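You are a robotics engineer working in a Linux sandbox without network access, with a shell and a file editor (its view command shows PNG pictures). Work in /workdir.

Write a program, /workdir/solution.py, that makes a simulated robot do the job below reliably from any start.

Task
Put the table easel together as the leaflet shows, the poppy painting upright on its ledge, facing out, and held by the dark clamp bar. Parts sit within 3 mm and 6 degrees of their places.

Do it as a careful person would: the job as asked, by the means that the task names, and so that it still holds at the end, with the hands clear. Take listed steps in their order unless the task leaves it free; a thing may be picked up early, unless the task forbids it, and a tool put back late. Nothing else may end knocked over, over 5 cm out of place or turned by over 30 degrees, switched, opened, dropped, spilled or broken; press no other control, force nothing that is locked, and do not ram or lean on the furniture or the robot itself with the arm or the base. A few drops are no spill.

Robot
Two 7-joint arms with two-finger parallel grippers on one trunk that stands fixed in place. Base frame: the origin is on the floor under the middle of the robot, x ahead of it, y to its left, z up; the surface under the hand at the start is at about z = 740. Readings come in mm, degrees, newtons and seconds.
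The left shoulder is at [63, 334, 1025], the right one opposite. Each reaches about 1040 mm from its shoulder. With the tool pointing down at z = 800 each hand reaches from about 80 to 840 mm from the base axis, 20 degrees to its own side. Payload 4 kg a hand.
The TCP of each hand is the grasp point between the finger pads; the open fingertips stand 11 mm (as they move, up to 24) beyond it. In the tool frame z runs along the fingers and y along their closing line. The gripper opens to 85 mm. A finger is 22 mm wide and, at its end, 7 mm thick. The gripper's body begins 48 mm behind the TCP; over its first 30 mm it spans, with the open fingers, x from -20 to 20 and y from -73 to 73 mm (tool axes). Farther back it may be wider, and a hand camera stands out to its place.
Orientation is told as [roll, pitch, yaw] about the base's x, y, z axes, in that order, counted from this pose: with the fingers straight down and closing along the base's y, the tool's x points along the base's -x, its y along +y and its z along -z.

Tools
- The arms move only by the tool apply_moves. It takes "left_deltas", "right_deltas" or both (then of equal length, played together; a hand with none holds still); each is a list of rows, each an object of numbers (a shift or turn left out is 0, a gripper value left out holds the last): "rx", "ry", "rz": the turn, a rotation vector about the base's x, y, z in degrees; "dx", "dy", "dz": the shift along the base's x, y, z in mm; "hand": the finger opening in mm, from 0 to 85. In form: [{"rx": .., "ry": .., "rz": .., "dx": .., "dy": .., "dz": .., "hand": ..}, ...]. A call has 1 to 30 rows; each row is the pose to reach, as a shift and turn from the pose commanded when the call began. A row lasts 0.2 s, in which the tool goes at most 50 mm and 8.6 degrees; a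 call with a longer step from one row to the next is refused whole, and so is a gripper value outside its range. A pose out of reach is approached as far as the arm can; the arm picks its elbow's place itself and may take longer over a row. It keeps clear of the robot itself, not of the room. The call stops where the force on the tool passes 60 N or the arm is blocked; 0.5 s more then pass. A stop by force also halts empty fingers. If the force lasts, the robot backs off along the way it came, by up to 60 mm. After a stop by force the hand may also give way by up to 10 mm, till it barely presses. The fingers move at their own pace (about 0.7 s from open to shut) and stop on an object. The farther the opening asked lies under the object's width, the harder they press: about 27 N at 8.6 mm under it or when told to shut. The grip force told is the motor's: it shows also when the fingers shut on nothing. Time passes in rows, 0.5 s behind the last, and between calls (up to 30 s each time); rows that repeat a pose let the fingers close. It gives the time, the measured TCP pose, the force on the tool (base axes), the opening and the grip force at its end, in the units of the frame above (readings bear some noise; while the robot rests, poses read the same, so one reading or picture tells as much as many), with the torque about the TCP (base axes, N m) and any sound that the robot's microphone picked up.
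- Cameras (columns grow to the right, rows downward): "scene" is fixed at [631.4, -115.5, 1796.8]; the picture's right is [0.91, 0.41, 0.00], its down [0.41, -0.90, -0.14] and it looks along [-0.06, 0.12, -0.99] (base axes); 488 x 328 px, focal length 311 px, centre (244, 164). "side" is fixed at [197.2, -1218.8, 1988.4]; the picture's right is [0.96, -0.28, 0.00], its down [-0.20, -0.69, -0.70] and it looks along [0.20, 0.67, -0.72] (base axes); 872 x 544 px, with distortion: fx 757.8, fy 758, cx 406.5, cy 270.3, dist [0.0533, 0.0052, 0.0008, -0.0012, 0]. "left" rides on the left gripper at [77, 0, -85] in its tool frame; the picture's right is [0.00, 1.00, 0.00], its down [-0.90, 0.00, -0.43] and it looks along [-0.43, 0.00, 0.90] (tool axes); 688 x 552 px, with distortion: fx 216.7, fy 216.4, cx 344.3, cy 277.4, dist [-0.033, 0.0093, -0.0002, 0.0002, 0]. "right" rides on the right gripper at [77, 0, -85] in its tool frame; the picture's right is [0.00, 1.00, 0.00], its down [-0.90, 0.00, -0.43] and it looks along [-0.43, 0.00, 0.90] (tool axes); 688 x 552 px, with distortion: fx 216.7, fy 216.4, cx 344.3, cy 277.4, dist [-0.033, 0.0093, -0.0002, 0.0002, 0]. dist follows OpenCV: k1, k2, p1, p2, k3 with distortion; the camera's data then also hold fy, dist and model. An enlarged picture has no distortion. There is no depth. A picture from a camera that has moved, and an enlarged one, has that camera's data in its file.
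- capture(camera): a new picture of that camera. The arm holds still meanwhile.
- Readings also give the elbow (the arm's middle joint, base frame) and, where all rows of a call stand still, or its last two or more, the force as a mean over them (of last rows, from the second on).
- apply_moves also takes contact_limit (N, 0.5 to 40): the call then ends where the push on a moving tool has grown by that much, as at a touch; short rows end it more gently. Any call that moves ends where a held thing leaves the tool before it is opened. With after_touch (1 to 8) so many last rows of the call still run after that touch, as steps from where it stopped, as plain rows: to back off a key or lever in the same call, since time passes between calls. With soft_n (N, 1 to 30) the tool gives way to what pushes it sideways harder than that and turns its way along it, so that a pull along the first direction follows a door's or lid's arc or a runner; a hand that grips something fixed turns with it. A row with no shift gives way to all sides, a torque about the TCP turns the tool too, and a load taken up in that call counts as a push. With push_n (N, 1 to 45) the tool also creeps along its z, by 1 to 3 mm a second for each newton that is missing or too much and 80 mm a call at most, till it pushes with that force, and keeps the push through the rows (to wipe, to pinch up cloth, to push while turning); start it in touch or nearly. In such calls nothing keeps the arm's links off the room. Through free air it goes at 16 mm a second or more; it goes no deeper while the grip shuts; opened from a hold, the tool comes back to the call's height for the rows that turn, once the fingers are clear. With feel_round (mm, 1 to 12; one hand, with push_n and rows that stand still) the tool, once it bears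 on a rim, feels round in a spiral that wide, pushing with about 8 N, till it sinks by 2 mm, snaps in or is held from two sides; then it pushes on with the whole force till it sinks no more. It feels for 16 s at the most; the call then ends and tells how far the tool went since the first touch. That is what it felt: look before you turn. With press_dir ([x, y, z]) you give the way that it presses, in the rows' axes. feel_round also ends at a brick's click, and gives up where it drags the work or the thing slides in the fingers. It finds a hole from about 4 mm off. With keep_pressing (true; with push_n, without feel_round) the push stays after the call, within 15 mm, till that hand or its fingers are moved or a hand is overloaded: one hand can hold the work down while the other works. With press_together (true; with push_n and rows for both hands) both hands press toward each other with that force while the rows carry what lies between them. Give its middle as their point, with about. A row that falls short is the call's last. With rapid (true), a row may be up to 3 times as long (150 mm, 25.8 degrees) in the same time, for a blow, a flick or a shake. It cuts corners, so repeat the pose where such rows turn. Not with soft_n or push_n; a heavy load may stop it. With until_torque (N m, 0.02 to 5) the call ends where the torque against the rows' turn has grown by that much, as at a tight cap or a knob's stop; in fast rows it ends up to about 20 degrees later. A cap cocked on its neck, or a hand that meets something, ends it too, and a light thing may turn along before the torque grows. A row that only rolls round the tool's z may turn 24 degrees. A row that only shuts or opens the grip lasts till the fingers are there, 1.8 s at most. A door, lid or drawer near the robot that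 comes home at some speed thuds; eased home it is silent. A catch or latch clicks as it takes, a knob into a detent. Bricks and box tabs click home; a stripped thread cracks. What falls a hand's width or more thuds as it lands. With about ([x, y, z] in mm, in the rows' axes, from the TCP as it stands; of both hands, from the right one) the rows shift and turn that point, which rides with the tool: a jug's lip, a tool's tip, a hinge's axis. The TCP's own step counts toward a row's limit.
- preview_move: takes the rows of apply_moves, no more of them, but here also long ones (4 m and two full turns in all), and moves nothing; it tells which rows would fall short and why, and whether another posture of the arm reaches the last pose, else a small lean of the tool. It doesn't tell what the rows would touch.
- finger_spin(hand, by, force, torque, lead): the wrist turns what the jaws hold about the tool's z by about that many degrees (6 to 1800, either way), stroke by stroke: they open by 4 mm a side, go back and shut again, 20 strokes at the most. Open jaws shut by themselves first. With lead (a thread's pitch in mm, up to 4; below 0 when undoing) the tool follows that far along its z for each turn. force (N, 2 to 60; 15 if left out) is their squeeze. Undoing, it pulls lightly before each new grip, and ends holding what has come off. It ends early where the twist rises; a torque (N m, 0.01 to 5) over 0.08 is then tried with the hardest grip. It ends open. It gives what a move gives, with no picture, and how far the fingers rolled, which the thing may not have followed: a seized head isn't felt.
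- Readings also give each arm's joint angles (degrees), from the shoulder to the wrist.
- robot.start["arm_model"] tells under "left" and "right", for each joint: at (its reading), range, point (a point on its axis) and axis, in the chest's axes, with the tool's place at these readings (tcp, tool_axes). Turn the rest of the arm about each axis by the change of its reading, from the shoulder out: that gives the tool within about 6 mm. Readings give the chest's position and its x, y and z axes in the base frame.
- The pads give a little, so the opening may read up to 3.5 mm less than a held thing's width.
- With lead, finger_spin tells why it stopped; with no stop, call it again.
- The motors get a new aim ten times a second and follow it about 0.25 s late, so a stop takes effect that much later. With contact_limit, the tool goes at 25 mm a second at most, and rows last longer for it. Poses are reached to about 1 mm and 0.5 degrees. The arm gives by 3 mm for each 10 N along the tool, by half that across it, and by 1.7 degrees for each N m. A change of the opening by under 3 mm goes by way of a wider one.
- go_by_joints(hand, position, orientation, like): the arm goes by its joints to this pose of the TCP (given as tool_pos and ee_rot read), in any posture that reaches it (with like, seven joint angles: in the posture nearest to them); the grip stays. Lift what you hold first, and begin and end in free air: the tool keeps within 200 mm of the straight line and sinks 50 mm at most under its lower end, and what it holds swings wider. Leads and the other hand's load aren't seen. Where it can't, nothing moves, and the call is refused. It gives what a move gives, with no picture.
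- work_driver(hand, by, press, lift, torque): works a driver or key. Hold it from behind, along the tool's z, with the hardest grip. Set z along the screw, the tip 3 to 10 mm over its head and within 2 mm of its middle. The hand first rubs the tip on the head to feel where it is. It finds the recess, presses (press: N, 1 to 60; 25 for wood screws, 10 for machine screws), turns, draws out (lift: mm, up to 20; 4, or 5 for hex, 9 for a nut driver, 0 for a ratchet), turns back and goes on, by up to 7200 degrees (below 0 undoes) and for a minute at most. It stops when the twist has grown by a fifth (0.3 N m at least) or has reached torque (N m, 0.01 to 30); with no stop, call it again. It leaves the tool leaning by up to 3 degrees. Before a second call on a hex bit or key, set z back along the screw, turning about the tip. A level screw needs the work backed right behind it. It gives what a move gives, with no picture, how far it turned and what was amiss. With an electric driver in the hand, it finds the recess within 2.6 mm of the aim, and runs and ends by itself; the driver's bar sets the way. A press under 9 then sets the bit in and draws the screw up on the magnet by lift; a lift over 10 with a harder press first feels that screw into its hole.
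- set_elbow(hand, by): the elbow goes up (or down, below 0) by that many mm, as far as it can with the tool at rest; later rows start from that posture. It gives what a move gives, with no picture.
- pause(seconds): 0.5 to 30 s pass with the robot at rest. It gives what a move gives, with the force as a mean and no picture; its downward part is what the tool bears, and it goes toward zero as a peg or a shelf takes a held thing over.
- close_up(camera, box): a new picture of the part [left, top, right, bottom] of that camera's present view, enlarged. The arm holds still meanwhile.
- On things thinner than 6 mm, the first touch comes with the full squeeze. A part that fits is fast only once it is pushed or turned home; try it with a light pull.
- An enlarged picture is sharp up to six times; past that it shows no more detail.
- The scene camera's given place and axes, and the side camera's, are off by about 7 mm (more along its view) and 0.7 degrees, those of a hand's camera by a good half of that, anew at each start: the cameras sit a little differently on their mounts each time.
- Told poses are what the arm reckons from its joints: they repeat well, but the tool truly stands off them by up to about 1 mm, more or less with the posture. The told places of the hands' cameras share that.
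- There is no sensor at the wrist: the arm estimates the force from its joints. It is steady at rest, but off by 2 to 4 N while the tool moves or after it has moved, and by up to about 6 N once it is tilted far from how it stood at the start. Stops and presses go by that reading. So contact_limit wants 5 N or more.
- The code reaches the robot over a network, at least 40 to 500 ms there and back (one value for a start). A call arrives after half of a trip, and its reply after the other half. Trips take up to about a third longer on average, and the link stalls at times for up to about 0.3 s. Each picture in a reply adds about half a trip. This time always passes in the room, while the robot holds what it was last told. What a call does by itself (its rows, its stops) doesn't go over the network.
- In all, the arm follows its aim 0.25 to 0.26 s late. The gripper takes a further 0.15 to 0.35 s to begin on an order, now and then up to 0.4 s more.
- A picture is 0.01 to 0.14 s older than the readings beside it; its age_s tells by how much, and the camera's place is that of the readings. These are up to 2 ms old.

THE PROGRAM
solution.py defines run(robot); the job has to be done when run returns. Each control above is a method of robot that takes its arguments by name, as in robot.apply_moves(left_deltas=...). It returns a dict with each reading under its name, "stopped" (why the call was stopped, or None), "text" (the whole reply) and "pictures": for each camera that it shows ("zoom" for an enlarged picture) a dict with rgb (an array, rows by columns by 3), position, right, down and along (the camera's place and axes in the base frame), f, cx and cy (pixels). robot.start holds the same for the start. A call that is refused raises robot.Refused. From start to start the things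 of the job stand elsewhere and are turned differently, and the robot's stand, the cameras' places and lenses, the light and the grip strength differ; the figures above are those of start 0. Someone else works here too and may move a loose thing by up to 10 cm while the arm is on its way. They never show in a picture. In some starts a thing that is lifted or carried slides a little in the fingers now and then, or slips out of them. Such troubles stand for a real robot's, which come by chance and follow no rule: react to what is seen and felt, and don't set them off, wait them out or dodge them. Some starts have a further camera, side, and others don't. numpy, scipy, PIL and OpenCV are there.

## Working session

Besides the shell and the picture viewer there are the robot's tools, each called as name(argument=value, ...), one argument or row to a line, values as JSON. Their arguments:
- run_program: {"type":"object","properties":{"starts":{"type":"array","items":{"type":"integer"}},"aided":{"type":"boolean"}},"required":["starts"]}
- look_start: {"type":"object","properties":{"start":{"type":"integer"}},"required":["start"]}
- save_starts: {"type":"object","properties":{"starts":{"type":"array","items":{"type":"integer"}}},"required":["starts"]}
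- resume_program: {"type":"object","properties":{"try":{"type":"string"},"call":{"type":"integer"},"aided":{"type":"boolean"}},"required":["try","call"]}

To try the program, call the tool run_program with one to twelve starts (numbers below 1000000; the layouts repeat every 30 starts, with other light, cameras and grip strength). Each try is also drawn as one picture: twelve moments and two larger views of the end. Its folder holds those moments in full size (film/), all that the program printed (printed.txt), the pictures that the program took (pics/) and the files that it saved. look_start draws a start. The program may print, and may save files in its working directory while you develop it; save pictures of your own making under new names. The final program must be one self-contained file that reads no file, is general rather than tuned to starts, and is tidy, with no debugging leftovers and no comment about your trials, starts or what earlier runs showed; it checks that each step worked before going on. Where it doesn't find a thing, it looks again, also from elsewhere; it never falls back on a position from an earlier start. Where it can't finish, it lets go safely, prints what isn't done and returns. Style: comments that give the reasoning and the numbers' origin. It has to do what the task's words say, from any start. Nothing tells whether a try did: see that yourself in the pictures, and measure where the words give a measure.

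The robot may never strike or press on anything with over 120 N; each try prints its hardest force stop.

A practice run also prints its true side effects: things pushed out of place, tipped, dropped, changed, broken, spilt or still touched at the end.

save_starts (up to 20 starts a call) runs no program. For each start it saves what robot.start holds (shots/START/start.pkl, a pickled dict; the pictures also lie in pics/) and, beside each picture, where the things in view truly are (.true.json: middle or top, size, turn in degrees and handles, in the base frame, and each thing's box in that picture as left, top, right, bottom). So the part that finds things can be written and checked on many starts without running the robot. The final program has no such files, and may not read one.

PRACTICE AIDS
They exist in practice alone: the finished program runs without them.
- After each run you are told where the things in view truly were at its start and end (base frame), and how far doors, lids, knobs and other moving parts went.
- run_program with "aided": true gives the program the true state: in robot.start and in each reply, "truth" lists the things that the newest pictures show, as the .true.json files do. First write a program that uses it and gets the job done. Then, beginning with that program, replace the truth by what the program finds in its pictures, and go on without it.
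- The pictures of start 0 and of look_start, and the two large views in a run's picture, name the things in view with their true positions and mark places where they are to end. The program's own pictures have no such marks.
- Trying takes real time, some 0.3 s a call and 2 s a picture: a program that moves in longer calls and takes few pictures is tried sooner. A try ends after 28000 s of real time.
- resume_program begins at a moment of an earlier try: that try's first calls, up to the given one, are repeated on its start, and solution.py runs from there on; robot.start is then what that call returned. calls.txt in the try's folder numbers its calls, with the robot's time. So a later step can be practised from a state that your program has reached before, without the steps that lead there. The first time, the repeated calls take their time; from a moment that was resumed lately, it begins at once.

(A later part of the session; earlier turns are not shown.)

```bash
cd /workdir && cat src/c_vision.py src/d_kin.py
```

```text
# ---------------------------------------------------------------------------
# Seeing: shapes are fitted to the edges in the hand cameras' pictures
# ---------------------------------------------------------------------------

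MOUNT_DOUBT = [4] * 3 + [0.8] * 3  # how far a camera sits off its told place
POSTURE_DOUBT = [0.3] * 3 + [0.07] * 3  # how far the arm's reckoning changes from posture to posture

# What is known of a thing beforehand: its pose, with six deviations (own axes) about a pivot.
Guess = collections.namedtuple("Guess", "shape pose doubt pivot")
# What the pictures say: its pose, the share of its outline that they bear out, and the samples in view.
Sighting = collections.namedtuple("Sighting", "pose support samples")


class View:
    """One picture by a hand's camera; blockers are the hands' (shape, pose) when it was taken."""

    def __init__(self, picture, hand, blockers):
        self.f, self.centre = picture["f"], np.array([picture["cx"], picture["cy"]]) - 0.5
        rgb = np.asarray(picture["rgb"])
        if "dist" in picture:
            ideal = np.array([[self.f, 0, self.centre[0]], [0, self.f, self.centre[1]], [0, 0, 1]])
            lens = ideal.copy()
            lens[1, 1] = picture["fy"]
            rgb = cv2.undistort(rgb, lens, np.asarray(picture["dist"], float), None, ideal)
        self.rgb = cv2.GaussianBlur(rgb.astype(np.float32), (0, 0), 0.7)
        self.size = np.array(rgb.shape[1::-1])
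        # The camera's axes are told more finely than the tool's angles.
        axes = Rotation.from_matrix(np.c_[picture["right"], picture["down"], picture["along"]]).as_matrix()
        self.tool = pose(axes @ MOUNT[:3, :3].T, hand.at[:3, 3])
        self.hand, self.blockers, self.jitter = hand, blockers, np.zeros(6)
        self.place()

    def place(self):
        self.camera = moved(self.tool @ self.hand.mount, self.jitter)

    def project(self, points):
        """Pixel positions and depths."""
        local = apply(inv(self.camera), points)
        return local[..., :2] / np.maximum(local[..., 2:], 1) * self.f + self.centre, local[..., 2]

    def contains(self, pixels, depth):
        return (depth > 30) & ((pixels > 4) & (pixels < self.size - 5)).all(-1)

    def colours(self, pixels):
        return cv2.remap(self.rgb, pixels.astype(np.float32), None, cv2.INTER_LINEAR, borderMode=cv2.BORDER_REPLICATE)


def visible_edges(view, shape, T, others):
    """The edge samples that should show: their numbers, their places on the shape, and which are outlines."""
    eye = apply(inv(T), view.camera[:3, 3])
    sight = unit(eye - shape.points)
    facing1, facing2 = (sight * shape.normal1).sum(1), (sight * shape.normal2).sum(1)
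    bend = (shape.normal1 * shape.normal2).sum(1)
    outline = facing1 * facing2 <= 0
    crease = (np.minimum(facing1, facing2) > 0.12) & (bend < 0.6)
    which = np.nonzero(np.where(shape.is_rim, facing1 > 0.25, outline | crease)
                       & (np.abs((sight * shape.tangents).sum(1)) < 0.985)
                       & view.contains(*view.project(apply(T, shape.points))))[0]
    which = which[~shape.hides(shape.points[which], eye, -0.15)]
    for things, grown in ((others, -0.15), (view.blockers, 1.0)):
        for other, O in things:
            rel = inv(O) @ T
            which = which[~other.hides(apply(rel, shape.points[which]), apply(rel, eye), grown)]
    # A rounded edge shows inside the sharp one: at the tangent if an outline, else mid-way round.
    middle = (shape.normal1 + shape.normal2)[which]
    across = unit(np.cross(sight[which], shape.tangents[which]))
    across *= np.sign((across * middle).sum(1, keepdims=True))
    out = np.where(outline[which, None], across, unit(middle))
    points = shape.points[which] + shape.rounding[which, None] * (out - middle / (1 + bend[which, None]))
    return which, points, (outline | shape.is_rim)[which]


class Trace:
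    """A shape's edges in one view, with the colour steps found across each, within reach mm."""

    def __init__(self, view, shape, T, others, reach):
        self.view = view
        which, self.points, self.outline = visible_edges(view, shape, T, others)
        if not len(which):
            return
        pixels, depth = view.project(apply(T, self.points))
        along = unit(view.project(apply(T, self.points + shape.tangents[which]))[0] - pixels)
        self.normal = along[:, ::-1] * (1, -1)
        self.scale = view.f / depth  # pixels a mm
        span = int(np.clip(reach * np.median(self.scale), 3, 90)) + 2
        steps = np.arange(-span, span + 1)
        line = pixels[:, None] + steps[:, None] * self.normal[:, None]
        profile = sum(view.colours(line + k * along[:, None]) for k in (-1.5, 0, 1.5)) / 3
        slope = np.linalg.norm(profile[:, 2:] - profile[:, :-2], axis=2) / 2
        before, here, after = slope[:, :-2], slope[:, 1:-1], slope[:, 2:]
        # Steps count by contrast, so that edges in the shade weigh as much as lit ones.
        contrast = here / (profile[:, 2:-2].mean(2) + 60)
        peaks = np.where((here >= before) & (here > after), contrast, 0)
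        best = np.argsort(-peaks, axis=1)[:, :5]
        fine = steps[2:-2] + 0.5 * (before - after) / np.minimum(before - 2 * here + after, -1e-6)
        self.found = np.take_along_axis(fine, best, 1) + (pixels * self.normal).sum(1, keepdims=True)
        self.strength = np.clip((np.take_along_axis(peaks, best, 1) - 0.02) / 0.06, 0, 1)
        # The samples of one edge share their errors: a long edge counts by the root of its length.
        edge = shape.edge[which]
        self.weight = np.where(self.outline, 1.0, 0.25) / np.sqrt(np.bincount(edge)[edge])

    def match(self, T, width):
        """Each sample's best step: how far off it is (pixels) and how well it agrees (0 to 1)."""
        pixels, _ = self.view.project(apply(T, self.points))
        miss = self.found - (pixels * self.normal).sum(1, keepdims=True)
        agree = self.strength / (1 + (miss / np.hypot(width * self.scale, 1.0)[:, None]) ** 2) ** 2
        best = agree.argmax(1)[:, None]
        return np.take_along_axis(miss, best, 1)[:, 0], np.take_along_axis(agree, best, 1)[:, 0]


def fit(views, guesses, others, reach, calibrated=()):
    """Fits the guessed things, up to reach mm off, to the views; others only hide them.

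    Robust least squares over the things' poses, a small shift of each view and the camera
    mounts of the hands that are to be calibrated. Gives a Sighting for each guess.
    """
    poses = [guess.pose for guess in guesses]
    blocks = np.arange(6 * (len(guesses) + len(views) + len(calibrated))).reshape(-1, 6)
    mounts = {hand: len(guesses) + len(views) + k for k, hand in enumerate(calibrated)}
    rad = np.pi / 180
    for width in [w for w in (16, 8, 4, 2) if w <= reach] + [1.0, 0.5]:
        placed = [(guess.shape, T) for guess, T in zip(guesses, poses)]
        traces = [(i, len(guesses) + v, Trace(view, *placed[i], others + placed[:i] + placed[i + 1:], 1.5 * width + 0.5))
                  for i in range(len(guesses)) for v, view in enumerate(views)]
        traces = [entry for entry in traces if len(entry[2].points)]
        for _ in range(4):
            H, b = np.zeros((blocks.size, blocks.size)), np.zeros(blocks.size)
            priors = [(gap(T @ shift(*guess.pivot), guess.pose @ shift(*guess.pivot)), guess.doubt, guess.pose[:3, :3])
                      for guess, T in zip(guesses, poses)]
            priors += [(-view.jitter, POSTURE_DOUBT, np.eye(3)) for view in views]
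            priors += [(gap(hand.mount, MOUNT), MOUNT_DOUBT, np.eye(3)) for hand in calibrated]
            for index, (miss, doubt, axes) in zip(blocks, priors):
                J = np.kron(np.eye(2), axes.T) / np.asarray(doubt, float)[:, None]
                H[np.ix_(index, index)] += J.T @ J
                b[index] += J.T @ J @ miss
            for i, v, trace in traces:
                camera, tool_axes = trace.view.camera, trace.view.tool[:3, :3]
                miss, agree = trace.match(poses[i], width)
                points = apply(poses[i], trace.points)
                local = apply(inv(camera), points)
                slope = np.c_[trace.normal, -(trace.normal * local[:, :2]).sum(1) / local[:, 2]]
                slope = slope * trace.scale[:, None] @ camera[:3, :3].T  # pixels a mm, base axes
                swing = np.cross(camera[:3, 3] - points, slope) * rad
                J = np.hstack([slope, np.cross(points - apply(poses[i], guesses[i].pivot), slope) * rad, -slope, swing])
                index = blocks[[i, v]].ravel()
                if trace.view.hand in mounts:
                    J = np.hstack([J, -slope @ tool_axes, swing @ tool_axes])
                    index = np.r_[index, blocks[mounts[trace.view.hand]]]
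                weight = trace.weight * agree / (0.7 ** 2 + (0.3 * width * trace.scale) ** 2)
                H[np.ix_(index, index)] += J.T @ (J * weight[:, None])
                b[index] += J.T @ (weight * miss)
            step = np.linalg.solve(H, b).reshape(-1, 6)
            poses = [moved(T @ shift(*guess.pivot), g) @ inv(shift(*guess.pivot))
                     for guess, T, g in zip(guesses, poses, step)]
            for hand, k in mounts.items():
                hand.mount = moved(hand.mount, step[k])
            for view, g in zip(views, step[len(guesses):]):
                view.jitter = view.jitter + g
                view.place()
    sightings = []
    for i, T in enumerate(poses):
        borne_out, total, samples = 0.0, 1e-9, 0
        for trace in (trace for k, _, trace in traces if k == i):
            weight = trace.weight * trace.outline
            borne_out += weight @ (trace.match(T, 1.0)[1] > 0.2)
            total, samples = total + weight.sum(), samples + trace.outline.sum()
        sightings.append(Sighting(T, borne_out / total, samples))
    DEV.fitted(views, guesses, others, sightings, H)  #DEV
    for view in views:
        view.jitter = np.zeros(6)
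        view.place()
    return sightings


def edge_maps(view, blur, known):
    """For eight directions of an edge's normal: how strong a colour step lies within blur pixels.

    Steps that the known things account for are left out.
    """
    explained = np.zeros(view.rgb.shape[:2], np.uint8)
    for shape, T in known:
        which, points, _ = visible_edges(view, shape, T, [thing for thing in known if thing[1] is not T])
        ends = [view.project(apply(T, points + way * shape.tangents[which]))[0] for way in (-2, 2)]
        cv2.polylines(explained, np.stack(ends, 1).round().astype(np.int32), False, 1, 3)
    dx, dy = (cv2.Sobel(view.rgb, cv2.CV_32F, *order, scale=1 / 8) for order in ((1, 0), (0, 1)))
    light = view.rgb.mean(2) + 60
    maps = []
    for angle in np.arange(8) * np.pi / 8:
        across = np.linalg.norm(dx * np.cos(angle) + dy * np.sin(angle), axis=2)
        along = np.linalg.norm(dy * np.cos(angle) - dx * np.sin(angle), axis=2)
        strength = np.clip(((across - 1.5 * along) / light - 0.02) / 0.08, 0, 1).astype(np.float32)
        strength[explained > 0] = 0
        spread = cv2.dilate(strength, cv2.getStructuringElement(cv2.MORPH_ELLIPSE, (2 * int(blur / 2) + 1,) * 2))
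        maps.append(cv2.GaussianBlur(spread, (0, 0), blur / 2))
    return np.array(maps)


def edge_score(view, maps, points, tangents):
    """How well rows of edge samples fall on the maps' steps; out of view they count as chance would."""
    pixels, depth = view.project(points)
    ahead = view.project(points + tangents)[0] - pixels
    way = np.round(np.arctan2(ahead[..., 0], -ahead[..., 1]) * 8 / np.pi).astype(int) % 8
    cell = np.clip(pixels.round().astype(int), 0, view.size - 1)
    return np.where(view.contains(pixels, depth), maps[way, cell[..., 1], cell[..., 0]], 0.15).mean(-1)


def likeliest(views, shape, expected, candidates, known, count=3):
    """Coarse search among poses in which a shape shows much the same edges as in the expected one."""
    candidates, scores = np.array(candidates), np.zeros(len(candidates))
    axes, places = candidates[:, :3, :3].transpose(0, 2, 1), candidates[:, None, :3, 3]
    for view in views:
        which, _, outline = visible_edges(view, shape, expected, known)
        which = which[outline][::max(1, outline.sum() // 80)]
        if len(which) > 10:
            depth = np.median(view.project(apply(expected, shape.points[which]))[1])
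            maps = edge_maps(view, max(1.5, 1.5 * view.f / depth), known)
            scores += edge_score(view, maps, shape.points[which] @ axes + places, shape.tangents[which] @ axes)
    corners, found = shape.corners @ axes + places, []
    for _ in range(count):
        best = scores.argmax()
        found.append(candidates[best])
        scores[np.linalg.norm(corners - corners[best], axis=2).max(1) < 4] = -1
    return found


def wooden(rgb):
    """Wood, even dark or overexposed, is a quarter redder than blue; the table and the board are not."""
    return rgb[..., 0] > 1.22 * rgb[..., 2] + 4


def likely_poses(views, shape, stance, area, known, count):
    """Coarse search for a shape that rests on one side (stance) in a level area (its corners), at any yaw.

    Compares the edges of its upper faces with the first view's on a grid; the best places then
    slide along that view's rays, and all the views choose their height.
    """
    upward = np.maximum(shape.normal1 @ stance[2, :3], shape.normal2 @ stance[2, :3])
    sideways = np.minimum(shape.normal1 @ stance[2, :3], shape.normal2 @ stance[2, :3])
    which = np.nonzero((upward > 0.1) & (sideways < 0.1))[0]
    which = which[::max(1, len(which) // 60)]
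    corners = apply(stance, shape.corners)
    low, high = corners.min(0), corners.max(0)
    top = np.r_[(low + high)[:2] / 2, high[2]]
    points, tangents = apply(stance, shape.points[which]) - top, shape.tangents[which] @ stance[:3, :3].T
    pitch = np.clip(shape.radius / 20, 2.5, 10)
    maps = [edge_maps(view, max(1.5, 0.8 * pitch * view.f / view.project(area.mean(0))[1]), known) for view in views]

    def score(v, spots, yaw):
        return edge_score(views[v], maps[v], spots[:, None] + apply(turn(z=yaw), points), apply(turn(z=yaw), tangents))

    xs, ys = (np.arange(area[:, k].min(), area[:, k].max(), pitch) for k in (0, 1))
    spots = np.array([(x, y, area[0, 2] + high[2] - low[2]) for x in xs for y in ys])
    spots = spots[views[0].contains(*views[0].project(spots))]
    if shape is not PAINTING:
        columns, rows = views[0].project(spots)[0].round().astype(int).T
        spots = spots[wooden(views[0].rgb[rows, columns])]
    if not len(spots):
        return []
    yaws = np.arange(0, 360, 5 if shape.radius > 50 else 15)
    scores = np.array([score(0, spots, yaw) for yaw in yaws])
    found = []
    while len(found) < 6 * count and scores.max() > 0.15:
        y, s = np.unravel_index(scores.argmax(), scores.shape)
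        scores[np.ix_(np.abs((yaws - yaws[y] + 180) % 360 - 180) <= 2 * yaws[1],
                      np.linalg.norm(spots - spots[s], axis=1) < 2.5 * pitch)] = 0
        ray = views[0].camera[:3, 3] - spots[s]
        rises = np.arange(-12, 41, 3.0)
        slid = spots[s] + rises[:, None] * ray / ray[2]
        joint = np.mean([score(v, slid, yaws[y]) for v in range(len(views))], 0) - np.abs(rises) / 1000
        found.append((joint.max(), shift(*slid[joint.argmax()]) @ turn(z=yaws[y]) @ shift(*-top) @ stance))
    return [T for _, T in sorted(found, key=lambda entry: -entry[0])[:count]]


# ---------------------------------------------------------------------------
# The arm's kinematics, to choose postures that stay clear of the joint limits
# ---------------------------------------------------------------------------


def wound_up(q):
    """Which rows of joint angles have the shoulder or the wrist turned over, as they get by degrees in long use."""
    return (np.abs(q[:, 0]) > 90) | (np.abs(q[:, 2]) > 110) | (np.abs(q[:, 4]) > 90) | (q[:, 5] < 0)


class Chain:
    def __init__(self, model, chest):
        self.zero = np.array(model["at"], float)
        self.low, self.high = np.array(model["range"], float).T
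        self.points = apply(chest, model["point"])
        self.axes = unit(model["axis"]) @ chest[:3, :3].T
        axes = Rotation.from_matrix(np.array(model["tool_axes"]).T).as_matrix()
        self.tool = chest @ pose(axes, model["tcp"])
        self.cross = np.array([np.cross(np.eye(3), a) for a in self.axes])

    def forward(self, q):
        """For rows of joint angles: tool poses, joint points and joint axes."""
        angle = np.radians(q - self.zero)[:, :, None, None]
        turns = np.eye(3) + np.sin(angle) * self.cross + (1 - np.cos(angle)) * (self.cross @ self.cross)
        R, t = np.tile(np.eye(3), (len(q), 1, 1)), np.zeros((len(q), 3))
        points, axes = [], []
        for i in range(7):
            points.append(R @ self.points[i] + t)
            axes.append(R @ self.axes[i])
            R = R @ turns[:, i]
            t = points[-1] - R @ self.points[i]
        T = np.tile(np.eye(4), (len(q), 1, 1))
        T[:, :3, :3], T[:, :3, 3] = R, t
        return T @ self.tool, np.stack(points, 1), np.stack(axes, 1)

    def solve(self, goal, q, rounds):
        """Damped least squares from each row of q; gives the angles and which rows got there."""
        for _ in range(rounds):
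            T, points, axes = self.forward(q)
            # 300 mm (the wrist-to-tool length) weigh as much as one radian.
            miss = np.c_[(goal[:3, 3] - T[:, :3, 3]) / 300,
                         np.radians(rotvec(goal[:3, :3] @ T[:, :3, :3].transpose(0, 2, 1)))]
            Jt = np.concatenate([np.cross(axes, T[:, None, :3, 3] - points) / 300, axes], 2)
            step = (Jt @ np.linalg.solve(Jt.transpose(0, 2, 1) @ Jt + 1e-3 * np.eye(6), miss[..., None]))[..., 0]
            step /= np.maximum(1, np.abs(step).max(1, keepdims=True) / 0.5)
            q = np.clip(q + np.degrees(step), self.low, self.high)
        return q, np.linalg.norm(miss, axis=1) < 0.01

    def strain(self, q):
        """Grows near joint limits and the straight wrist, and with a low or inward elbow."""
        room = np.minimum(q - self.low, self.high - q)
        elbow = self.forward(q)[1][:, 3]
        outward = elbow[:, 1] * np.sign(self.points[0, 1])
        return ((np.maximum(0, 1 - room / 30) ** 2).sum(1) * 10
                + np.maximum(0, 1 - q[:, 5] / 25) ** 2 * 6
                + np.maximum(0, 1 - (elbow[:, 2] - self.points[1, 2]) / 400) ** 2 * 5
                + np.maximum(0, 1 - outward / 330) ** 2 * 5)

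    def raised(self, T, level):
        """The tool lifted to that height, and drawn in as it rises where the arm (735 mm to the wrist) would stretch."""
        rise = max(0, level - T[2, 3])
        wrist = apply(T, (0, 0, -310)) + (0, 0, rise) - self.points[1]
        beyond = np.linalg.norm(wrist[:2]) - np.sqrt(max(0, 690 ** 2 - wrist[2] ** 2))
        return shift(*-np.clip(beyond, 0, 0.7 * rise) * unit(wrist[:2]), rise) @ T

    def postures(self, path):
        """Postures at path[0] from which the whole path can be followed, with their strain, best first."""
        seeds = np.array([[a, 35, b, 90, 0, 70, c]
                          for a, b in ((-40, -60), (0, -30), (20, 0), (40, 30), (80, 60))
                          for c in (-120, 0, 120)], float)
        first, ok = self.solve(path[0], seeds, 30)
        first = first[ok & ~wound_up(first)]
        worst = self.follow(first, path) if len(first) else np.zeros(0)
        order = [i for i in np.argsort(worst) if np.isfinite(worst[i])]
        return first[order], worst[order]

    def follow(self, q, path):
        """Tracks a path from each row of q, as the arm does. Gives the worst strains (inf where it falls short)."""
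        worst, at_first = np.zeros(len(q)), self.strain(q)
        for T in through(path, 60, 15):
            q, ok = self.solve(T, q, 4)
            strain = self.strain(q)
            at_first = np.minimum(at_first, strain)  # getting out of a strained posture is no strain
            worst = np.where(ok, np.maximum(worst, strain * (strain > at_first + 1)), np.inf)
            if np.isinf(worst).all():
                break
        return np.maximum(worst, self.strain(q))
```

```bash
cd /workdir && cat src/e_hand.py src/f_bench.py
```

```text
# ---------------------------------------------------------------------------
# One arm: moves in absolute poses, its fingers and its camera
# ---------------------------------------------------------------------------


class Setback(Exception):
    """A step didn't work out; it may be tried again."""


class Hand:
    def __init__(self, robot, readings, name):
        self.robot, self.readings, self.name = robot, readings, name
        self.side = 1 if name == "left" else -1
        chest = pose(np.array(readings["chest axes"]).T, readings["chest position"])
        self.chain = Chain(readings["arm_model"][name], chest)
        self.lens = readings["pictures"][name]
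        self.mount = MOUNT
        self.aim = self.at  # the commanded pose, from which a call's rows count
        self.load = None  # the part in the fingers
        self.hold = None  # its pose in the tool frame
        self.width = None  # what the fingers shut to on it

    def reading(self, key):
        return np.array(self.readings[f"{self.name}_{key}"], float)

    @property
    def at(self):
        axes = Rotation.from_euler("xyz", self.reading("ee_rot"), degrees=True).as_matrix()
        return pose(axes, self.reading("tool_pos")) @ DOWN

    @property
    def opening(self):
        return float(self.reading("opening"))

    @property
    def shape(self):
        return hand_shape(int(np.clip(round(self.opening), 0, 85)))

    @property
    def joints(self):
        return self.reading("joint angles")[None]

    @property
    def pads(self):
        """The tool's pose, moved to where the fingertips bear on a part."""
        return self.at @ shift(z=fingertip(self.opening) - 5)

    def has_lost_load(self):
        return self.load is not None and self.opening < self.width - 4  # the pads give by up to 3.5 mm

    def note(self, reply):
        self.readings.update(reply)
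        if self.load:
            self.load.pose = self.at @ self.hold

    def movers(self):
        return [(self.shape, np.eye(4))] + ([(self.load.shape, self.hold)] if self.load else [])

    def rows(self, poses, opening=None):
        rows, before = [], np.zeros(3)
        for T in poses:
            row = gap(self.aim, T)
            # Past half a turn the rotation vector has to go on growing, not flip.
            row[3:] = before = min(row[3:], row[3:] - 360 * unit(row[3:]), key=lambda r: np.linalg.norm(r - before))
            rows.append(dict(zip(("dx", "dy", "dz", "rx", "ry", "rz"), row.tolist())))
            if opening is not None:
                rows[-1]["hand"] = float(opening)
        return {f"{self.name}_deltas": rows}

    def reaches(self, path):
        """Asks the robot, which also knows where its trunk and its other arm are."""
        turns = [B for A, B in zip(path, path[1:]) if sum(apart(A, B)) > 0.1] + path[-1:]
        return "fall short" not in self.robot.preview_move(**self.rows(turns[:30]))["text"]

    def play(self, poses, opening=None, **options):
        """Runs through the poses, one a row if that isn't too long. Gives why it was stopped, or None."""
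        poses = through([self.aim] + poses, 48, 8.3)
        for first in range(0, len(poses), 30):
            batch = poses[first:first + 30]
            reply = self.robot.apply_moves(**self.rows(batch, opening), **options)
            self.note(reply)
            self.aim = self.at if reply["stopped"] else batch[-1]
            if self.has_lost_load():
                raise Setback("it slipped out of the fingers")
            if reply["stopped"]:
                return reply["stopped"]
        return None

    def move(self, path, opening=None, pace=1.0):
        """Through free air along the path, easing off and in so that the arm is at rest afterwards."""
        dense = [self.aim] + through([self.aim] + path, 4.6 * pace, 0.8 * pace)  # tenths of a row
        last, marks = len(dense) - 1, [0]
        while marks[-1] < last:
            marks.append(marks[-1] + max(1, min(10, marks[-1] + 3, (last - marks[-1] + 1) // 2)))
        stopped = self.play([dense[i] for i in marks[1:] + [last]], opening)
        if stopped:
            raise Setback(f"the {self.name} arm was stopped: {stopped}")
        dist, angle = apart(self.at, path[-1])
        if dist > 5 or angle > 3:
            self.aim = self.at
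            raise Setback(f"the {self.name} arm fell short")

    def feel(self, goal, newtons, step=5.0):
        """Goes slowly until the push has grown by so much. Gives why it was stopped, or None."""
        return self.play(between(self.aim, goal, step, 1.0) + [goal], contact_limit=newtons)

    def feel_to(self, goal):
        """Gives whether it got there. The force reading alone may stop it, so it sets off up to three times."""
        for _ in range(3):
            if not self.feel(goal, 10):
                break
        return apart(self.at, goal)[0] < 2.5

    def press(self, direction, newtons):
        """Pushes with up to that force, then eases off. Against a stop the arm yields 0.6 mm a newton."""
        if not self.feel(shift(*(0.7 * newtons * direction)) @ self.aim, max(5, newtons), 2.0):
            self.play([shift(*(gap(self.aim, self.at)[:3] @ direction * direction)) @ self.aim])

    def grip(self, opening):
        self.play([self.aim] * 3, opening)

    def change_posture(self, goal, angles):
        orientation = Rotation.from_matrix((goal @ DOWN)[:3, :3]).as_euler("xyz", degrees=True)
        try:
            self.note(self.robot.go_by_joints(hand=self.name, position=goal[:3, 3].tolist(),
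                                              orientation=orientation.tolist(), like=angles.tolist()))
        except self.robot.Refused:
            return False
        self.aim = self.at
        return True

    def picture(self, points):
        """An enlarged picture that frames the points, six times at most: past that it shows no more."""
        local = apply(inv(self.at @ self.mount), points)
        flat = np.clip(local[:, :2] / np.maximum(local[:, 2:], 1), -1.7, 1.7)
        k1, k2 = self.lens.get("dist", (0, 0))[:2]
        r2 = (flat ** 2).sum(1, keepdims=True)
        size = np.array(self.lens["rgb"].shape[1::-1])
        pixels = flat * (1 + k1 * r2 + k2 * r2 ** 2) * self.lens["f"] + (self.lens["cx"], self.lens["cy"])
        low, high = np.clip(pixels.min(0), 0, size), np.clip(pixels.max(0), 0, size)
        half = size / 2 * np.clip(((high - low) / size).max(), 1 / 6, 0.9)
        middle = np.clip((low + high) / 2, half, size - half)
        frame = np.r_[middle - half, middle + half].round().astype(int).tolist()
        return self.robot.close_up(camera=self.name, box=frame)["pictures"]["zoom"]


def viewpoint(eye, azimuth, elevation, roll):
    """The tool pose that has the camera at eye and points down from that azimuth and elevation.

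    With no roll the camera is on the hand's underside, or on the azimuth's side of an upright hand.
    """
    return shift(*eye) @ turn(z=azimuth - 180) @ turn(y=elevation - 90) @ DOWN @ turn(z=roll) @ shift(*-MOUNT[:3, 3])


# ---------------------------------------------------------------------------
# The bench: what lies where, and how a hand gets about without touching it
# ---------------------------------------------------------------------------

EASY = 12.0  # the highest strain (see Chain.strain) that a planned posture may have


class Part:
    def __init__(self, name, shape):
        self.name, self.shape = name, shape
        self.pose = None  # None while it isn't known
        self.fitted = False  # whether it has its place in the easel
        self.origin = None  # the pose from which it was last picked up


def swing(A, B, long_way=False):
    """Poses from A to B: the tool's axis tilts the short way while the tool spins about it."""
    axis = np.cross(A[:3, 2], B[:3, 2])
    tilt = unit(axis) * np.degrees(np.arctan2(np.linalg.norm(axis), A[:3, 2] @ B[:3, 2]))
    spin = rotvec((turn(*tilt) @ A)[:3, :3].T @ B[:3, :3])[2]
    spin -= 360 * np.sign(spin) * long_way
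    n = int(1 + max(abs(spin), np.linalg.norm(tilt)) / 25)
    return [moved(A, np.r_[B[:3, 3] - A[:3, 3], tilt] * t) @ turn(z=spin * t) for t in np.arange(n + 1) / n]


def room(movers, T, obstacles, far=30.0):
    """How far things that ride with a tool at T (each a shape and its pose in the tool frame) are from obstacles."""
    return min(clearance(shape, T @ hold, *thing, far) for shape, hold in movers for thing in obstacles)


def levelled(T, z):
    """Upright at that height, with the same yaw."""
    return shift(*T[:2, 3], z) @ turn(z=np.degrees(np.arctan2(-T[0, 1], T[1, 1])))


def facing_robot(T):
    """For a shape that is alike from both sides: with its x away from the robot."""
    return T @ turn(z=180 * (T[0, 0] < 0))


class Bench:
    def __init__(self, robot):
        self.robot = robot
        readings = dict(robot.start)
        self.hands = [Hand(robot, readings, "right"), Hand(robot, readings, "left")]
        self.board, self.base = Part("drawing board", BOARD), Part("base", BASE)
        self.posts = [Part("post", POST), Part("post", POST)]
        self.pegs = [Part("peg", PEG), Part("peg", PEG)]
        self.ledge, self.painting = Part("ledge", LEDGE), Part("painting", PAINTING)
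        self.clamp, self.rail = Part("clamp bar", CLAMP), Part("top rail", RAIL)
        # Large parts come first: once they are known, their edges can't be taken for a smaller one's.
        self.parts = [self.board, self.base, self.ledge, *self.posts, self.painting, self.clamp, self.rail, *self.pegs]
        self.board.pose = shift(500, 0, 740)  # until it is seen: on the table, mid-way in the arms' reach
        self.steps = leaflet_steps(self)
        self.focus = None  # where a part was last lost
        self.leaflet_back = 0.0  # how much of the leaflet's room is known to be free

    def lose(self, part):
        self.focus, part.pose = apply(part.pose, part.shape.middle), None
        self.settle()

    def settle(self):
        """The base stands level on the board, and what is fitted goes with it."""
        if self.base.pose is not None:
            self.base.pose = levelled(facing_robot(self.base.pose), self.board.pose[2, 3])
        for step in self.steps:
            if step.part.fitted:
                step.part.pose = None if self.base.pose is None else step.seat()

    def other(self, hand):
        return self.hands[hand is self.hands[0]]

    def things(self, without=()):
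        """Shape and pose of all known parts, held ones too."""
        return [(part.shape, part.pose) for part in self.parts if part.pose is not None and part not in without]

    def obstacles(self, hand, without=()):
        other = self.other(hand)
        return self.things([hand.load, *without]) + [(other.shape, other.at), (TABLE, self.board.pose),
                                                     (LEAFLET, self.board.pose @ shift(x=self.leaflet_back))]

    def route(self, hand, movers, start, goal, obstacles, long_way):
        """The lowest way from start to goal that leaves 25 mm of room, or as much as its ends have."""
        lowest = min(start[2, 3], goal[2, 3])
        if self.focus is not None and any(part.pose is None for part in self.parts):
            lowest = max(lowest, self.board.pose[2, 3] + 300)  # over whatever got lost, wherever it is
        leaving, arriving = (min(25, room(movers, T, obstacles) - 2) for T in (start, goal))
        for level in np.arange(lowest, max(lowest, self.board.pose[2, 3] + 460) + 1, 35):
            across = swing(hand.chain.raised(start, level), hand.chain.raised(goal, level), long_way)
            legs = ((across, 25), ([start, across[0]], min(8, leaving)), ([across[-1], goal], min(8, arriving)))
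            if all(room(movers, T, obstacles) >= wanted for leg, wanted in legs for T in through(leg, 20, 6)):
                return [start] + across + [goal]
        return None

    def go_by_rows(self, hand, paths, opening, limit):
        """Goes to the beginning of the easiest path with a strain under the limit. Gives its number, or None."""
        joints, options = hand.joints, []
        for (k, path), long_way in itertools.product(enumerate(paths), (False, True)):
            way = swing(hand.at, path[0], long_way)
            strain = hand.chain.follow(joints, way + path)[0]
            if strain < limit:
                options.append((strain + 0.4 * len(way) + 0.3 * k, k, long_way))
        for _, k, long_way in sorted(options)[:8]:
            way = self.route(hand, hand.movers(), hand.at, paths[k][0], self.obstacles(hand), long_way)
            if way and hand.chain.follow(joints, way + paths[k])[0] < 1.5 * limit and hand.reaches(way + paths[k]):
                hand.move(way[1:], opening, 0.6 if hand.load else 1.0)
                return k
        return None

    def travel(self, hand, paths, opening=None):
        """Goes to the beginning of one of the paths (best first) that the arm can follow. Gives its number, or None.

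        If none suits the arm's present posture, it takes up another where it parks, far from everything.
        """
        k = self.go_by_rows(hand, paths, opening, EASY)
        if k is not None:
            return k
        options = []
        for k, path in enumerate(paths[:12]):
            start = min(self.parking(hand), key=lambda T: apart(T, path[0])[1])
            options += [(strain + 0.3 * k, start, posture)
                        for posture, strain in zip(*hand.chain.postures(swing(start, path[0]) + path))
                        if strain < 1.5 * EASY]
        for _, start, posture in sorted(options, key=lambda option: option[0])[:3]:
            log('posture change', hand.name, _, posture)  #DEV
            self.park(hand)
            if hand.change_posture(start, posture):
                k = self.go_by_rows(hand, paths, opening, 2 * EASY)
                if k is not None:
                    return k
        return None

    def parking(self, hand):
        """Upright poses in front of the hand's own shoulder, well above the finished easel."""
        spot = hand.chain.points[1] * (1, 1, 0) + (380, 70 * hand.side, self.board.pose[2, 3] + 340)
        return [shift(*spot) @ turn(z=-yaw * hand.side) @ DOWN for yaw in (135, 90, 180, 45, 225, 0, 270, 315)]

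    def park(self, hand):
        spots = self.parking(hand)
        if apart(hand.at, spots[0])[0] > 20:
            if self.go_by_rows(hand, [[T] for T in spots], None, np.inf) is None:
                raise Setback(f"the {hand.name} arm finds no way back")
        if hand.opening < 80 and not hand.load:
            hand.grip(85)
        if wound_up(hand.joints)[0]:
            for posture in hand.chain.postures(spots[:1])[0][:3]:
                if hand.change_posture(spots[0], posture):
                    break

    def face(self, hand, target, directions, distance, rolls=(180, 90, -90, 0)):
        """Brings the camera to that distance from the target, in one of the directions (azimuth, elevation)."""
        obstacles, other = self.obstacles(hand), self.other(hand)
        # The lens is wide: the hand may stand more upright than the line of sight, most so when side-on.
        steeper = {180: 10, 90: 38, -90: 38, 0: 10}
        goals = []
        for (azimuth, elevation), roll in itertools.product(directions, rolls):
            eye = apply(shift(*target) @ turn(z=azimuth) @ turn(y=-elevation), (distance, 0, 0))
            T = viewpoint(eye, azimuth, min(90, elevation + steeper[roll]), roll)
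            if room(hand.movers(), T, obstacles) > 25 and clearance(hand.shape, T, other.shape, other.at, 70) > 60:
                goals.append([T])
        return self.travel(hand, goals) is not None

    def view(self, hand, points, margin=0.0):
        """An enlarged picture of the points and of margin mm around them."""
        points = (np.reshape(points, (-1, 1, 3)) + margin * np.vstack([np.eye(3), -np.eye(3)])).reshape(-1, 3)
        return View(hand.picture(points), hand, [(each.shape, each.at) for each in self.hands])
```

```bash
cd /workdir && cat src/g_survey.py src/h_steps.py
```

```text
# ---------------------------------------------------------------------------
# Finding things
# ---------------------------------------------------------------------------

SEEN = 0.68  # a true fit has this share of its outline borne out, a chance one less
SURE = 0.93  # with this share there is no need to look for a better one
LEVEL = [0.1, 0.1]  # doubt in roll and pitch for what stands on the table

# The sides on which a part may rest, the usual one first.
STANCES = {BASE: [np.eye(4)], POST: [turn(x=90), turn(y=90)], PEG: [np.eye(4), turn(x=-90)],
           LEDGE: [np.eye(4)], CLAMP: [np.eye(4)], RAIL: [np.eye(4), turn(y=90)], PAINTING: [np.eye(4)]}


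def doubt(T, shift_mm, tilt, yaw):
    """Deviations in a part's own axes, from those about the level and the upright axes."""
    return np.r_[[shift_mm] * 3, np.where(np.abs(T[2, :3]) > 0.7, yaw, tilt)]


def best_of(sightings):
    return max(filter(None, sightings), key=lambda sighting: sighting.support, default=None)


class Survey(Bench):
    def spot_base(self, views, area):
        """Roughly, with the cameras as told. Gives whether the base is in the views."""
        sightings = [fit([view], [Guess(BASE, T, [15, 15, 8, *LEVEL, 5], BASE.middle)], [], 8)[0]
                     for view in views for T in likely_poses([view], BASE, np.eye(4), area, [], 4)]
        best = best_of(seen for seen in sightings if seen.support > SEEN and seen.samples > 150)
        log('base', [(round(float(s.support), 2), int(s.samples)) for s in sightings], best and best.pose[:3, 3])  #DEV
        if best:
            self.base.pose = facing_robot(best.pose)
        return best is not None

    def find_base(self, views):
        """In the views at hand, else from other places high above the table."""
        area = apply(shift(z=self.board.pose[2, 3]), box(200, 800, -300, 300, 0, 0))
        if self.spot_base(views, area):
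            return
        for x, hand in itertools.product((450, 600), self.hands):
            self.park(self.other(hand))
            self.face(hand, np.array([x, 0, area[0, 2]]), [(90 * hand.side, 75)], 450)
            if self.spot_base([self.view(hand, area)], area):
                return
        raise Setback("the easel's base isn't to be seen")

    def calibrate(self, hand, earlier):
        """Views of the base with the hand turned and leaning in different ways tell how its camera sits.

        Gives those views, or none if they don't agree, as when the base was moved meanwhile.
        """
        self.park(self.other(hand))
        views, outer = [], 90 * hand.side
        for azimuth, elevation, roll in ((outer, 40, 0), (180, 50, 180), (-outer, 50, 180), (0, 85, 0)):
            middle = apply(self.base.pose, BASE.middle)
            if self.face(hand, middle, [(azimuth, elevation), (azimuth, min(90, elevation + 15))], 270, [roll]):
                views.append(self.view(hand, apply(self.base.pose, BASE.corners), 50))
        for reach, seen in ((16, views), (4, earlier + views)):
            guesses = [Guess(BASE, self.base.pose, [10, 10, 10, *LEVEL, 3], BASE.middle)]
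            self.base.pose = fit(seen, guesses, [], reach, {view.hand: None for view in seen})[0].pose
        guesses = [Guess(BASE, self.base.pose, [0.1] * 6, BASE.middle)]
        DEV.show('calib')  #DEV
        supports = [fit([view], guesses, [], 1)[0].support for view in earlier + views]
        log('calib', hand.name, gap(MOUNT, hand.mount), self.base.pose[:3, 3], np.array(supports))  #DEV
        return views if len(views) > 2 and min(supports) > SEEN else []

    def look_down(self, spot, half):
        """Two views from above of the square that reaches half mm around a spot of the board, and its corners."""
        hand = self.hands[int(spot[1] > 0)]
        hand = self.other(hand) if hand.load else hand
        self.park(self.other(hand))
        middle = self.board.pose @ shift(*spot)
        views = []
        for azimuth in (180, 0):
            self.face(hand, middle[:3, 3], [(azimuth, 78), (azimuth, 86)], 400, [90, -90])
            views.append(self.view(hand, apply(middle, box(-half, half, -0.8 * half, 0.8 * half, 0, 0))))
        return views, apply(middle, box(-half, half, -half, half, 0, 0))

    def review(self, views):
        """Brings what lies in the views up to date; a loose part that isn't borne out is missing."""
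        guess = Guess(BOARD, self.board.pose, [15, 15, 0.01, 0.01, 0.01, 3], BOARD.middle)
        seen = fit(views, [guess], self.things([self.board]), 16)[0]
        log('board', seen.pose[:3, 3], round(seen.support, 2), seen.samples)  #DEV
        if seen.support > SEEN:
            self.board.pose = seen.pose
        for part in self.parts[1:]:
            if part.pose is not None and not part.fitted and all(hand.load is not part for hand in self.hands):
                seen = self.refit(part, views, Guess(part.shape, part.pose, doubt(part.pose, 1, 1, 2), part.shape.middle))
                DEV.compare(part, seen, 'review')  #DEV
                if seen.samples > 100:
                    part.pose = seen.pose if seen.support > SEEN else None
        self.settle()

    def refit(self, part, views, guess):
        """The part's sighting near the guess. A wide reach may stray, so it has to do clearly better."""
        near, wide = (fit(views, [guess], self.things([part]), reach)[0] for reach in (4, 16))
        return wide if wide.support > near.support + 0.03 else near

    def search(self, part, views, area, stances):
        """The best sighting of the part in the views, or None."""
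        known = self.things([part])
        sightings = []
        for stance in stances:
            for T in likely_poses(views, part.shape, stance, area, known, 4):
                part.pose = T
                self.settle()  # what is fitted on the base hides some of it
                seen = fit(views, [Guess(part.shape, T, doubt(T, 8, 10, 6), part.shape.middle)], self.things([part]), 8)[0]
                # It has to rest on something, and not reach into it.
                room = min(clearance(part.shape, seen.pose, *thing) for thing in known + [(TABLE, self.board.pose)])
                log('   cand', part.name, apply(seen.pose, part.shape.middle), round(seen.support, 2), seen.samples, round(room, 1))  #DEV
                if seen.support > SEEN and seen.samples > 100 and abs(room) < 4:
                    sightings.append(seen)
        return best_of(sightings)

    def find_missing(self, near=None):
        """Looks over stretch after stretch, first around the point given, until all parts are known."""
        rounds = [([(-20, -220), (-20, 220)], 240), ([(-100, 0)], 130), ([(0, -400), (0, 0), (0, 400)], 240)]
        spots = [(x, y) for x in (-100, 100) for y in (-300, -100, 100, 300)]
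        if near is not None:
            near = apply(inv(self.board.pose), near)[:2]
            rounds = [([near], 240), ([near], 130)] + rounds
            spots.sort(key=lambda spot: np.linalg.norm(spot - near))
        for k, (stretch, half) in enumerate(rounds + [([spot], 130) for spot in spots]):
            def missing():  # a peg shows well enough only in the small squares
                return [part for part in self.parts if part.pose is None and not part.fitted
                        and (part.shape is PEG) == (half < 200)]

            if k and not missing():
                continue
            looks = [self.look_down(spot, half) for spot in stretch]
            self.review([view for views, _ in looks for view in views])
            for stances in (slice(1), slice(1, None)):
                for part in missing():
                    seen = best_of(self.search(part, *look, STANCES[part.shape][stances]) for look in looks)
                    part.pose = seen and seen.pose
                    self.settle()
                    DEV.compare(part, seen, 'found')  #DEV
            DEV.scene([view for views, _ in looks for view in views], self)  #DEV
        # Of two like parts, the left one goes to the left.
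        for left, right in (self.posts, self.pegs):
            if not left.fitted and all(hand.load is None for hand in self.hands) and right.pose is not None:
                if left.pose is None or left.pose[1, 3] < right.pose[1, 3]:
                    left.pose, right.pose = right.pose, left.pose

    def survey(self):
        blockers = [(hand.shape, hand.at) for hand in self.hands]
        self.find_base([View(hand.lens, hand, blockers) for hand in self.hands])
        self.board.pose = self.base.pose  # the base is set out in the board's middle
        for _ in range(3):
            views = self.calibrate(self.hands[0], [])
            if views and self.calibrate(self.hands[1], views):
                break
            for hand in self.hands:
                hand.mount = MOUNT
            self.find_base([])
        else:
            raise Setback("the views of the base don't agree")
        self.board.pose = levelled(self.board.pose, self.base.pose[2, 3])
        self.find_missing()


# ---------------------------------------------------------------------------
# The leaflet's steps: where each part belongs, and how it may be held on the way there
# ---------------------------------------------------------------------------

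SOCKET_Z, FOOT_Z = 38.0, 4.0  # the mouth and the floor of the base's sockets
TIP_Z, SHOULDER_Z = 258.0, 240.0  # on a post
HALF_TURNS = [np.eye(4), turn(z=180), turn(x=180), turn(y=180)]


def pinch(x, y, z, side, tilt, width):
    """A grasp: the tool closing along a part's x, with the middle of its fingertips' end at x, y, z.

    It leans out to one side by tilt, with the camera on that side.
    """
    return shift(x, y, z) @ turn(x=-side * tilt) @ turn(z=-90 * side) @ DOWN @ shift(z=-fingertip(width))


def width_in(shape, grasp):
    return round(np.ptp(shape.corners @ grasp[:3, 1]))


def plain_grasps(part):
    """Straight down on a lying part, from its middle outward: good enough to shift it."""
    order = np.argsort(np.abs(part.pose[2, :3]))
    first, second, up = np.eye(3)[order] * np.sign(part.pose[2, order[2]])
    for out, along in itertools.product(range(0, 105, 7), (first, -first, second, -second)):
        grasp = pose(np.c_[along, np.cross(along, up), -up], part.shape.middle + out * along - 3 * up)
        width = width_in(part.shape, grasp)
        if width < 70 and out <= max(7, np.ptp(part.shape.corners @ along) / 2 - 25):
            yield grasp @ shift(z=-fingertip(width))


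class Step:
    way = np.array([0.0, 0.0, -1.0])  # in which the part goes in, in the easel's axes
    side = None  # of the hand that has to do it, if only one can
    push = 8.0  # N, to bring it home
    hover = 30.0  # mm before its mouth, where it is first looked at
    # Where to try if it catches (mm, across its way): steps of a little less than the tightest joint's play.
    asides = 0.45 * np.array([(0, 0), (0, 0), (0, 0), (0, 1), (0, -1), (1, 0), (-1, 0),
                              (1, 1), (-1, -1), (1, -1), (-1, 1)])
    # Each kind of step also tells its depth (mm from the mouth to the seat), its marks (points of the part
    # by which its place is judged) and its sights (from where the other hand watches, best first: so far
    # round to its own side, and so high, in degrees).

    def __init__(self, bench, part, carriers):
        self.bench, self.part, self.carriers = bench, part, carriers
        self.title = part.name

    @property
    def rims(self):
        """How far short of its seat the part meets edges on which it may catch."""
        return [self.depth]

    def lying(self):
        return self.part.pose

    def alike(self):
        """The poses that the part can't be told from."""
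        return [self.part.pose]

    def direction(self):
        return self.bench.base.pose[:3, :3] @ self.way

    def short_of_seat(self, mm):
        return shift(*(-mm * self.direction())) @ self.seat()

    def lead_in(self):
        """The last poses of the carry."""
        return [self.short_of_seat(self.depth + self.hover)]

    def to_go(self):
        return gap(self.part.pose, self.seat())[:3] @ self.direction()

    def off(self, mm):
        """Distance and angle of the part from the pose so far short of its seat."""
        T = self.short_of_seat(mm)
        misses = apply(self.part.pose, self.marks) - apply(T, self.marks)
        return np.linalg.norm(misses, axis=1).max(), apart(T, self.part.pose)[1]

    def engaged(self):
        """Whether the part is so far in that it stays there by itself."""
        if any(each.pose is None for each in [self.part, *self.carriers]):
            return False
        dist, angle = self.off(self.to_go())
        return self.to_go() < self.rims[0] - 4 and dist < 10 and angle < 15

    def seated(self):
        dist, angle = self.off(0)
        return dist < 2.5 and angle < 5  # a little less than the task allows


class PostStep(Step):
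    depth, push = SOCKET_Z - FOOT_Z, 6.0
    marks = [(0, 0, 0), (0, 0, HOLE_Z)]
    sights = [(20, 30), (40, 40), (40, 55)]

    def __init__(self, bench, part, side):
        super().__init__(bench, part, [bench.base])
        self.side, self.title = side, ("right post", "left post")[side > 0]

    def seat(self):
        return self.bench.base.pose @ shift(0, self.side * POST_Y, FOOT_Z)

    def mouths(self):
        return apply(self.seat(), [(0, 0, self.depth)])

    def alike(self):
        return [self.part.pose @ S for S in HALF_TURNS[:2]]

    def grasps(self, side):
        """Lists of grasps; a later list is for when no grasp of an earlier one will do."""
        # Held at a slant, a lying post comes upright by half a turn of the wrist. The fingertips reach far
        # beyond its middle where battens lift it. Lying on a narrow side, it is taken the other way across.
        for yaw, width, beyond in ((90 - 90 * side, 20, 12), (90 - 90 * side, 20, 5), (-90, 14, 15), (-90, 14, 8)):
            yield [turn(z=yaw) @ pinch(0, 11 * np.cos(np.radians(tilt)) - beyond, z, 1, tilt, width)
                   for z in (82, 100, 120) for tilt in (50, 45, 55, 40, 60)]


class PegStep(Step):
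    depth, push, hover = 18.0, 4.0, 14.0
    marks = [(0, 0, 0)]
    sights = [(10, 25), (25, 30), (40, 45)]
    asides = 2.5 * Step.asides  # its round tip finds the hole from 1.5 mm off
    leans = (-25, 25)  # the peg is round: turned about its axis, the hand leans past the post

    def __init__(self, bench, part, post, side):
        super().__init__(bench, part, [post, bench.base])
        self.side, self.title = side, ("right peg", "left peg")[side > 0]
        self.way = np.array([0.0, -side, 0.0])

    @property
    def rims(self):
        return [self.depth - 5]  # a tip that catches is 2 mm in, and the post gives by 3 mm

    def seat(self):
        return self.carriers[0].pose @ shift(0, 7 * self.side, HOLE_Z) @ turn(z=90 - 90 * self.side)

    def seated(self):
        return self.off(0)[0] < 2  # so far in, the hole holds it straighter than a picture can tell

    def mouths(self):
        return apply(self.seat(), [(0, 0, 0)])

    def lying(self):
        # The highlight on its brass pin blurs its tilt and height: it lies level.
        at, along = self.part.pose[:3, 3].copy(), self.part.pose[:3, 1]
        on_board = self.bench.board.pose[2, 3] + 7
        if abs(at[2] - on_board) < 4:
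            at[2] = on_board
        return shift(*at) @ turn(z=np.degrees(np.arctan2(-along[0], along[1])))

    def alike(self):
        return [self.lying() @ turn(y=-lean) for lean in self.leans]

    def grasps(self, side):
        yield [turn(y=lean) @ pinch(0, 12.3, -1.0, 1, 13, 14) for lean in self.leans]


class BarStep(Step):
    """A bar that goes over both posts, down to a height above their feet."""

    marks = [(0, -POST_Y, 0), (0, POST_Y, 0)]
    sights = [(10, 20), (25, 20), (45, 20), (65, 15), (80, 20), (40, 40)]

    def __init__(self, bench, part, height):
        super().__init__(bench, part, bench.posts)
        self.height, self.depth = height, TIP_Z - height

    @property
    def rims(self):
        return [height - self.height for height in (TIP_Z, SHOULDER_Z) if height > self.height]

    def short_of_seat(self, mm):
        left, right = (post.pose @ shift(z=self.height + mm) for post in self.carriers)
        up = self.bench.base.pose[:3, 2]
        back = unit(np.cross(left[:3, 3] - right[:3, 3], up))
        return pose(np.c_[back, np.cross(up, back), up], (left + right)[:3, 3] / 2)

    def seat(self):
        return self.short_of_seat(0)

    def mouths(self):
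        return np.array([apply(post.pose, (0, 0, TIP_Z)) for post in self.carriers])

    def alike(self):
        return [self.part.pose @ S for S in HALF_TURNS[:4 if self.part.shape is RAIL else 1]]

    def grasps(self, side):
        x, width = self.part.shape.middle[0], np.ptp(self.part.shape.corners[:, 0])
        if self.part.shape is LEDGE:
            # Low between the posts there is no room for the camera: the hand leans in from outside.
            for z in (4, 8):
                yield [pinch(x, side * y, z, side, tilt, width) for y, tilt in ((72, 30), (60, 30), (82, 25), (92, 20))]
        else:
            # High over a distant easel the arm only reaches with the hand leaning to its own side.
            for z in (2, 5):
                yield [pinch(x, way * y, z + 11 * np.sin(np.radians(tilt)), way, tilt, width)
                       for way, y, tilt in ((side, 0, 0), (-side, 0, 0), (side, 10, 12), (side, 20, 22),
                                            (side, 30, 0), (side, -25, 0), (side, -25, 12))]


class PaintingStep(Step):
    depth, push = 10.0, 4.0  # from the top of the ledge's lip
    marks = [(0, 0, 0), (0, 0, 120)]
    sights = [(65, 35), (45, 45), (80, 45)]

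    def __init__(self, bench, part):
        super().__init__(bench, part, [bench.ledge, *bench.posts])

    def seat(self):
        # Its foot just behind the lip and its top just before the posts: only so can the clamp's tab pass it.
        foot = apply(self.bench.ledge.pose, (-36.5, 0, 15))
        top = np.mean([apply(post.pose, (-15.7, 0, 201)) for post in self.bench.posts], 0)
        upright = levelled(shift(*foot) @ pose(self.bench.ledge.pose[:3, :3]), foot[2])
        back, _, up = apply(inv(upright), top)
        return upright @ turn(y=np.degrees(np.arctan2(back, up)))

    def lead_in(self):
        over = self.short_of_seat(self.depth + self.hover)
        return [shift(*-60 * self.bench.base.pose[:3, 0]) @ over, over]

    def mouths(self):
        return apply(self.seat(), [(0, -90, 10), (0, 90, 10)])

    def grasps(self, side):
        yield [pinch(0, 0, 98, way, tilt, 10) for way, tilt in ((side, 0), (-side, 0), (side, 15))]


def leaflet_steps(bench):
    sides = (1, -1)
    on_pegs = HOLE_Z + 7  # the pegs' heads are 14 mm thick
    on_painting = on_pegs + 14 + 118  # the groove's floor, and the leaning painting
    return ([PostStep(bench, post, side) for post, side in zip(bench.posts, sides)]
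            + [PegStep(bench, peg, post, side) for peg, post, side in zip(bench.pegs, bench.posts, sides)]
            + [BarStep(bench, bench.ledge, on_pegs), PaintingStep(bench, bench.painting),
               BarStep(bench, bench.clamp, on_painting), BarStep(bench, bench.rail, SHOULDER_Z)])
```

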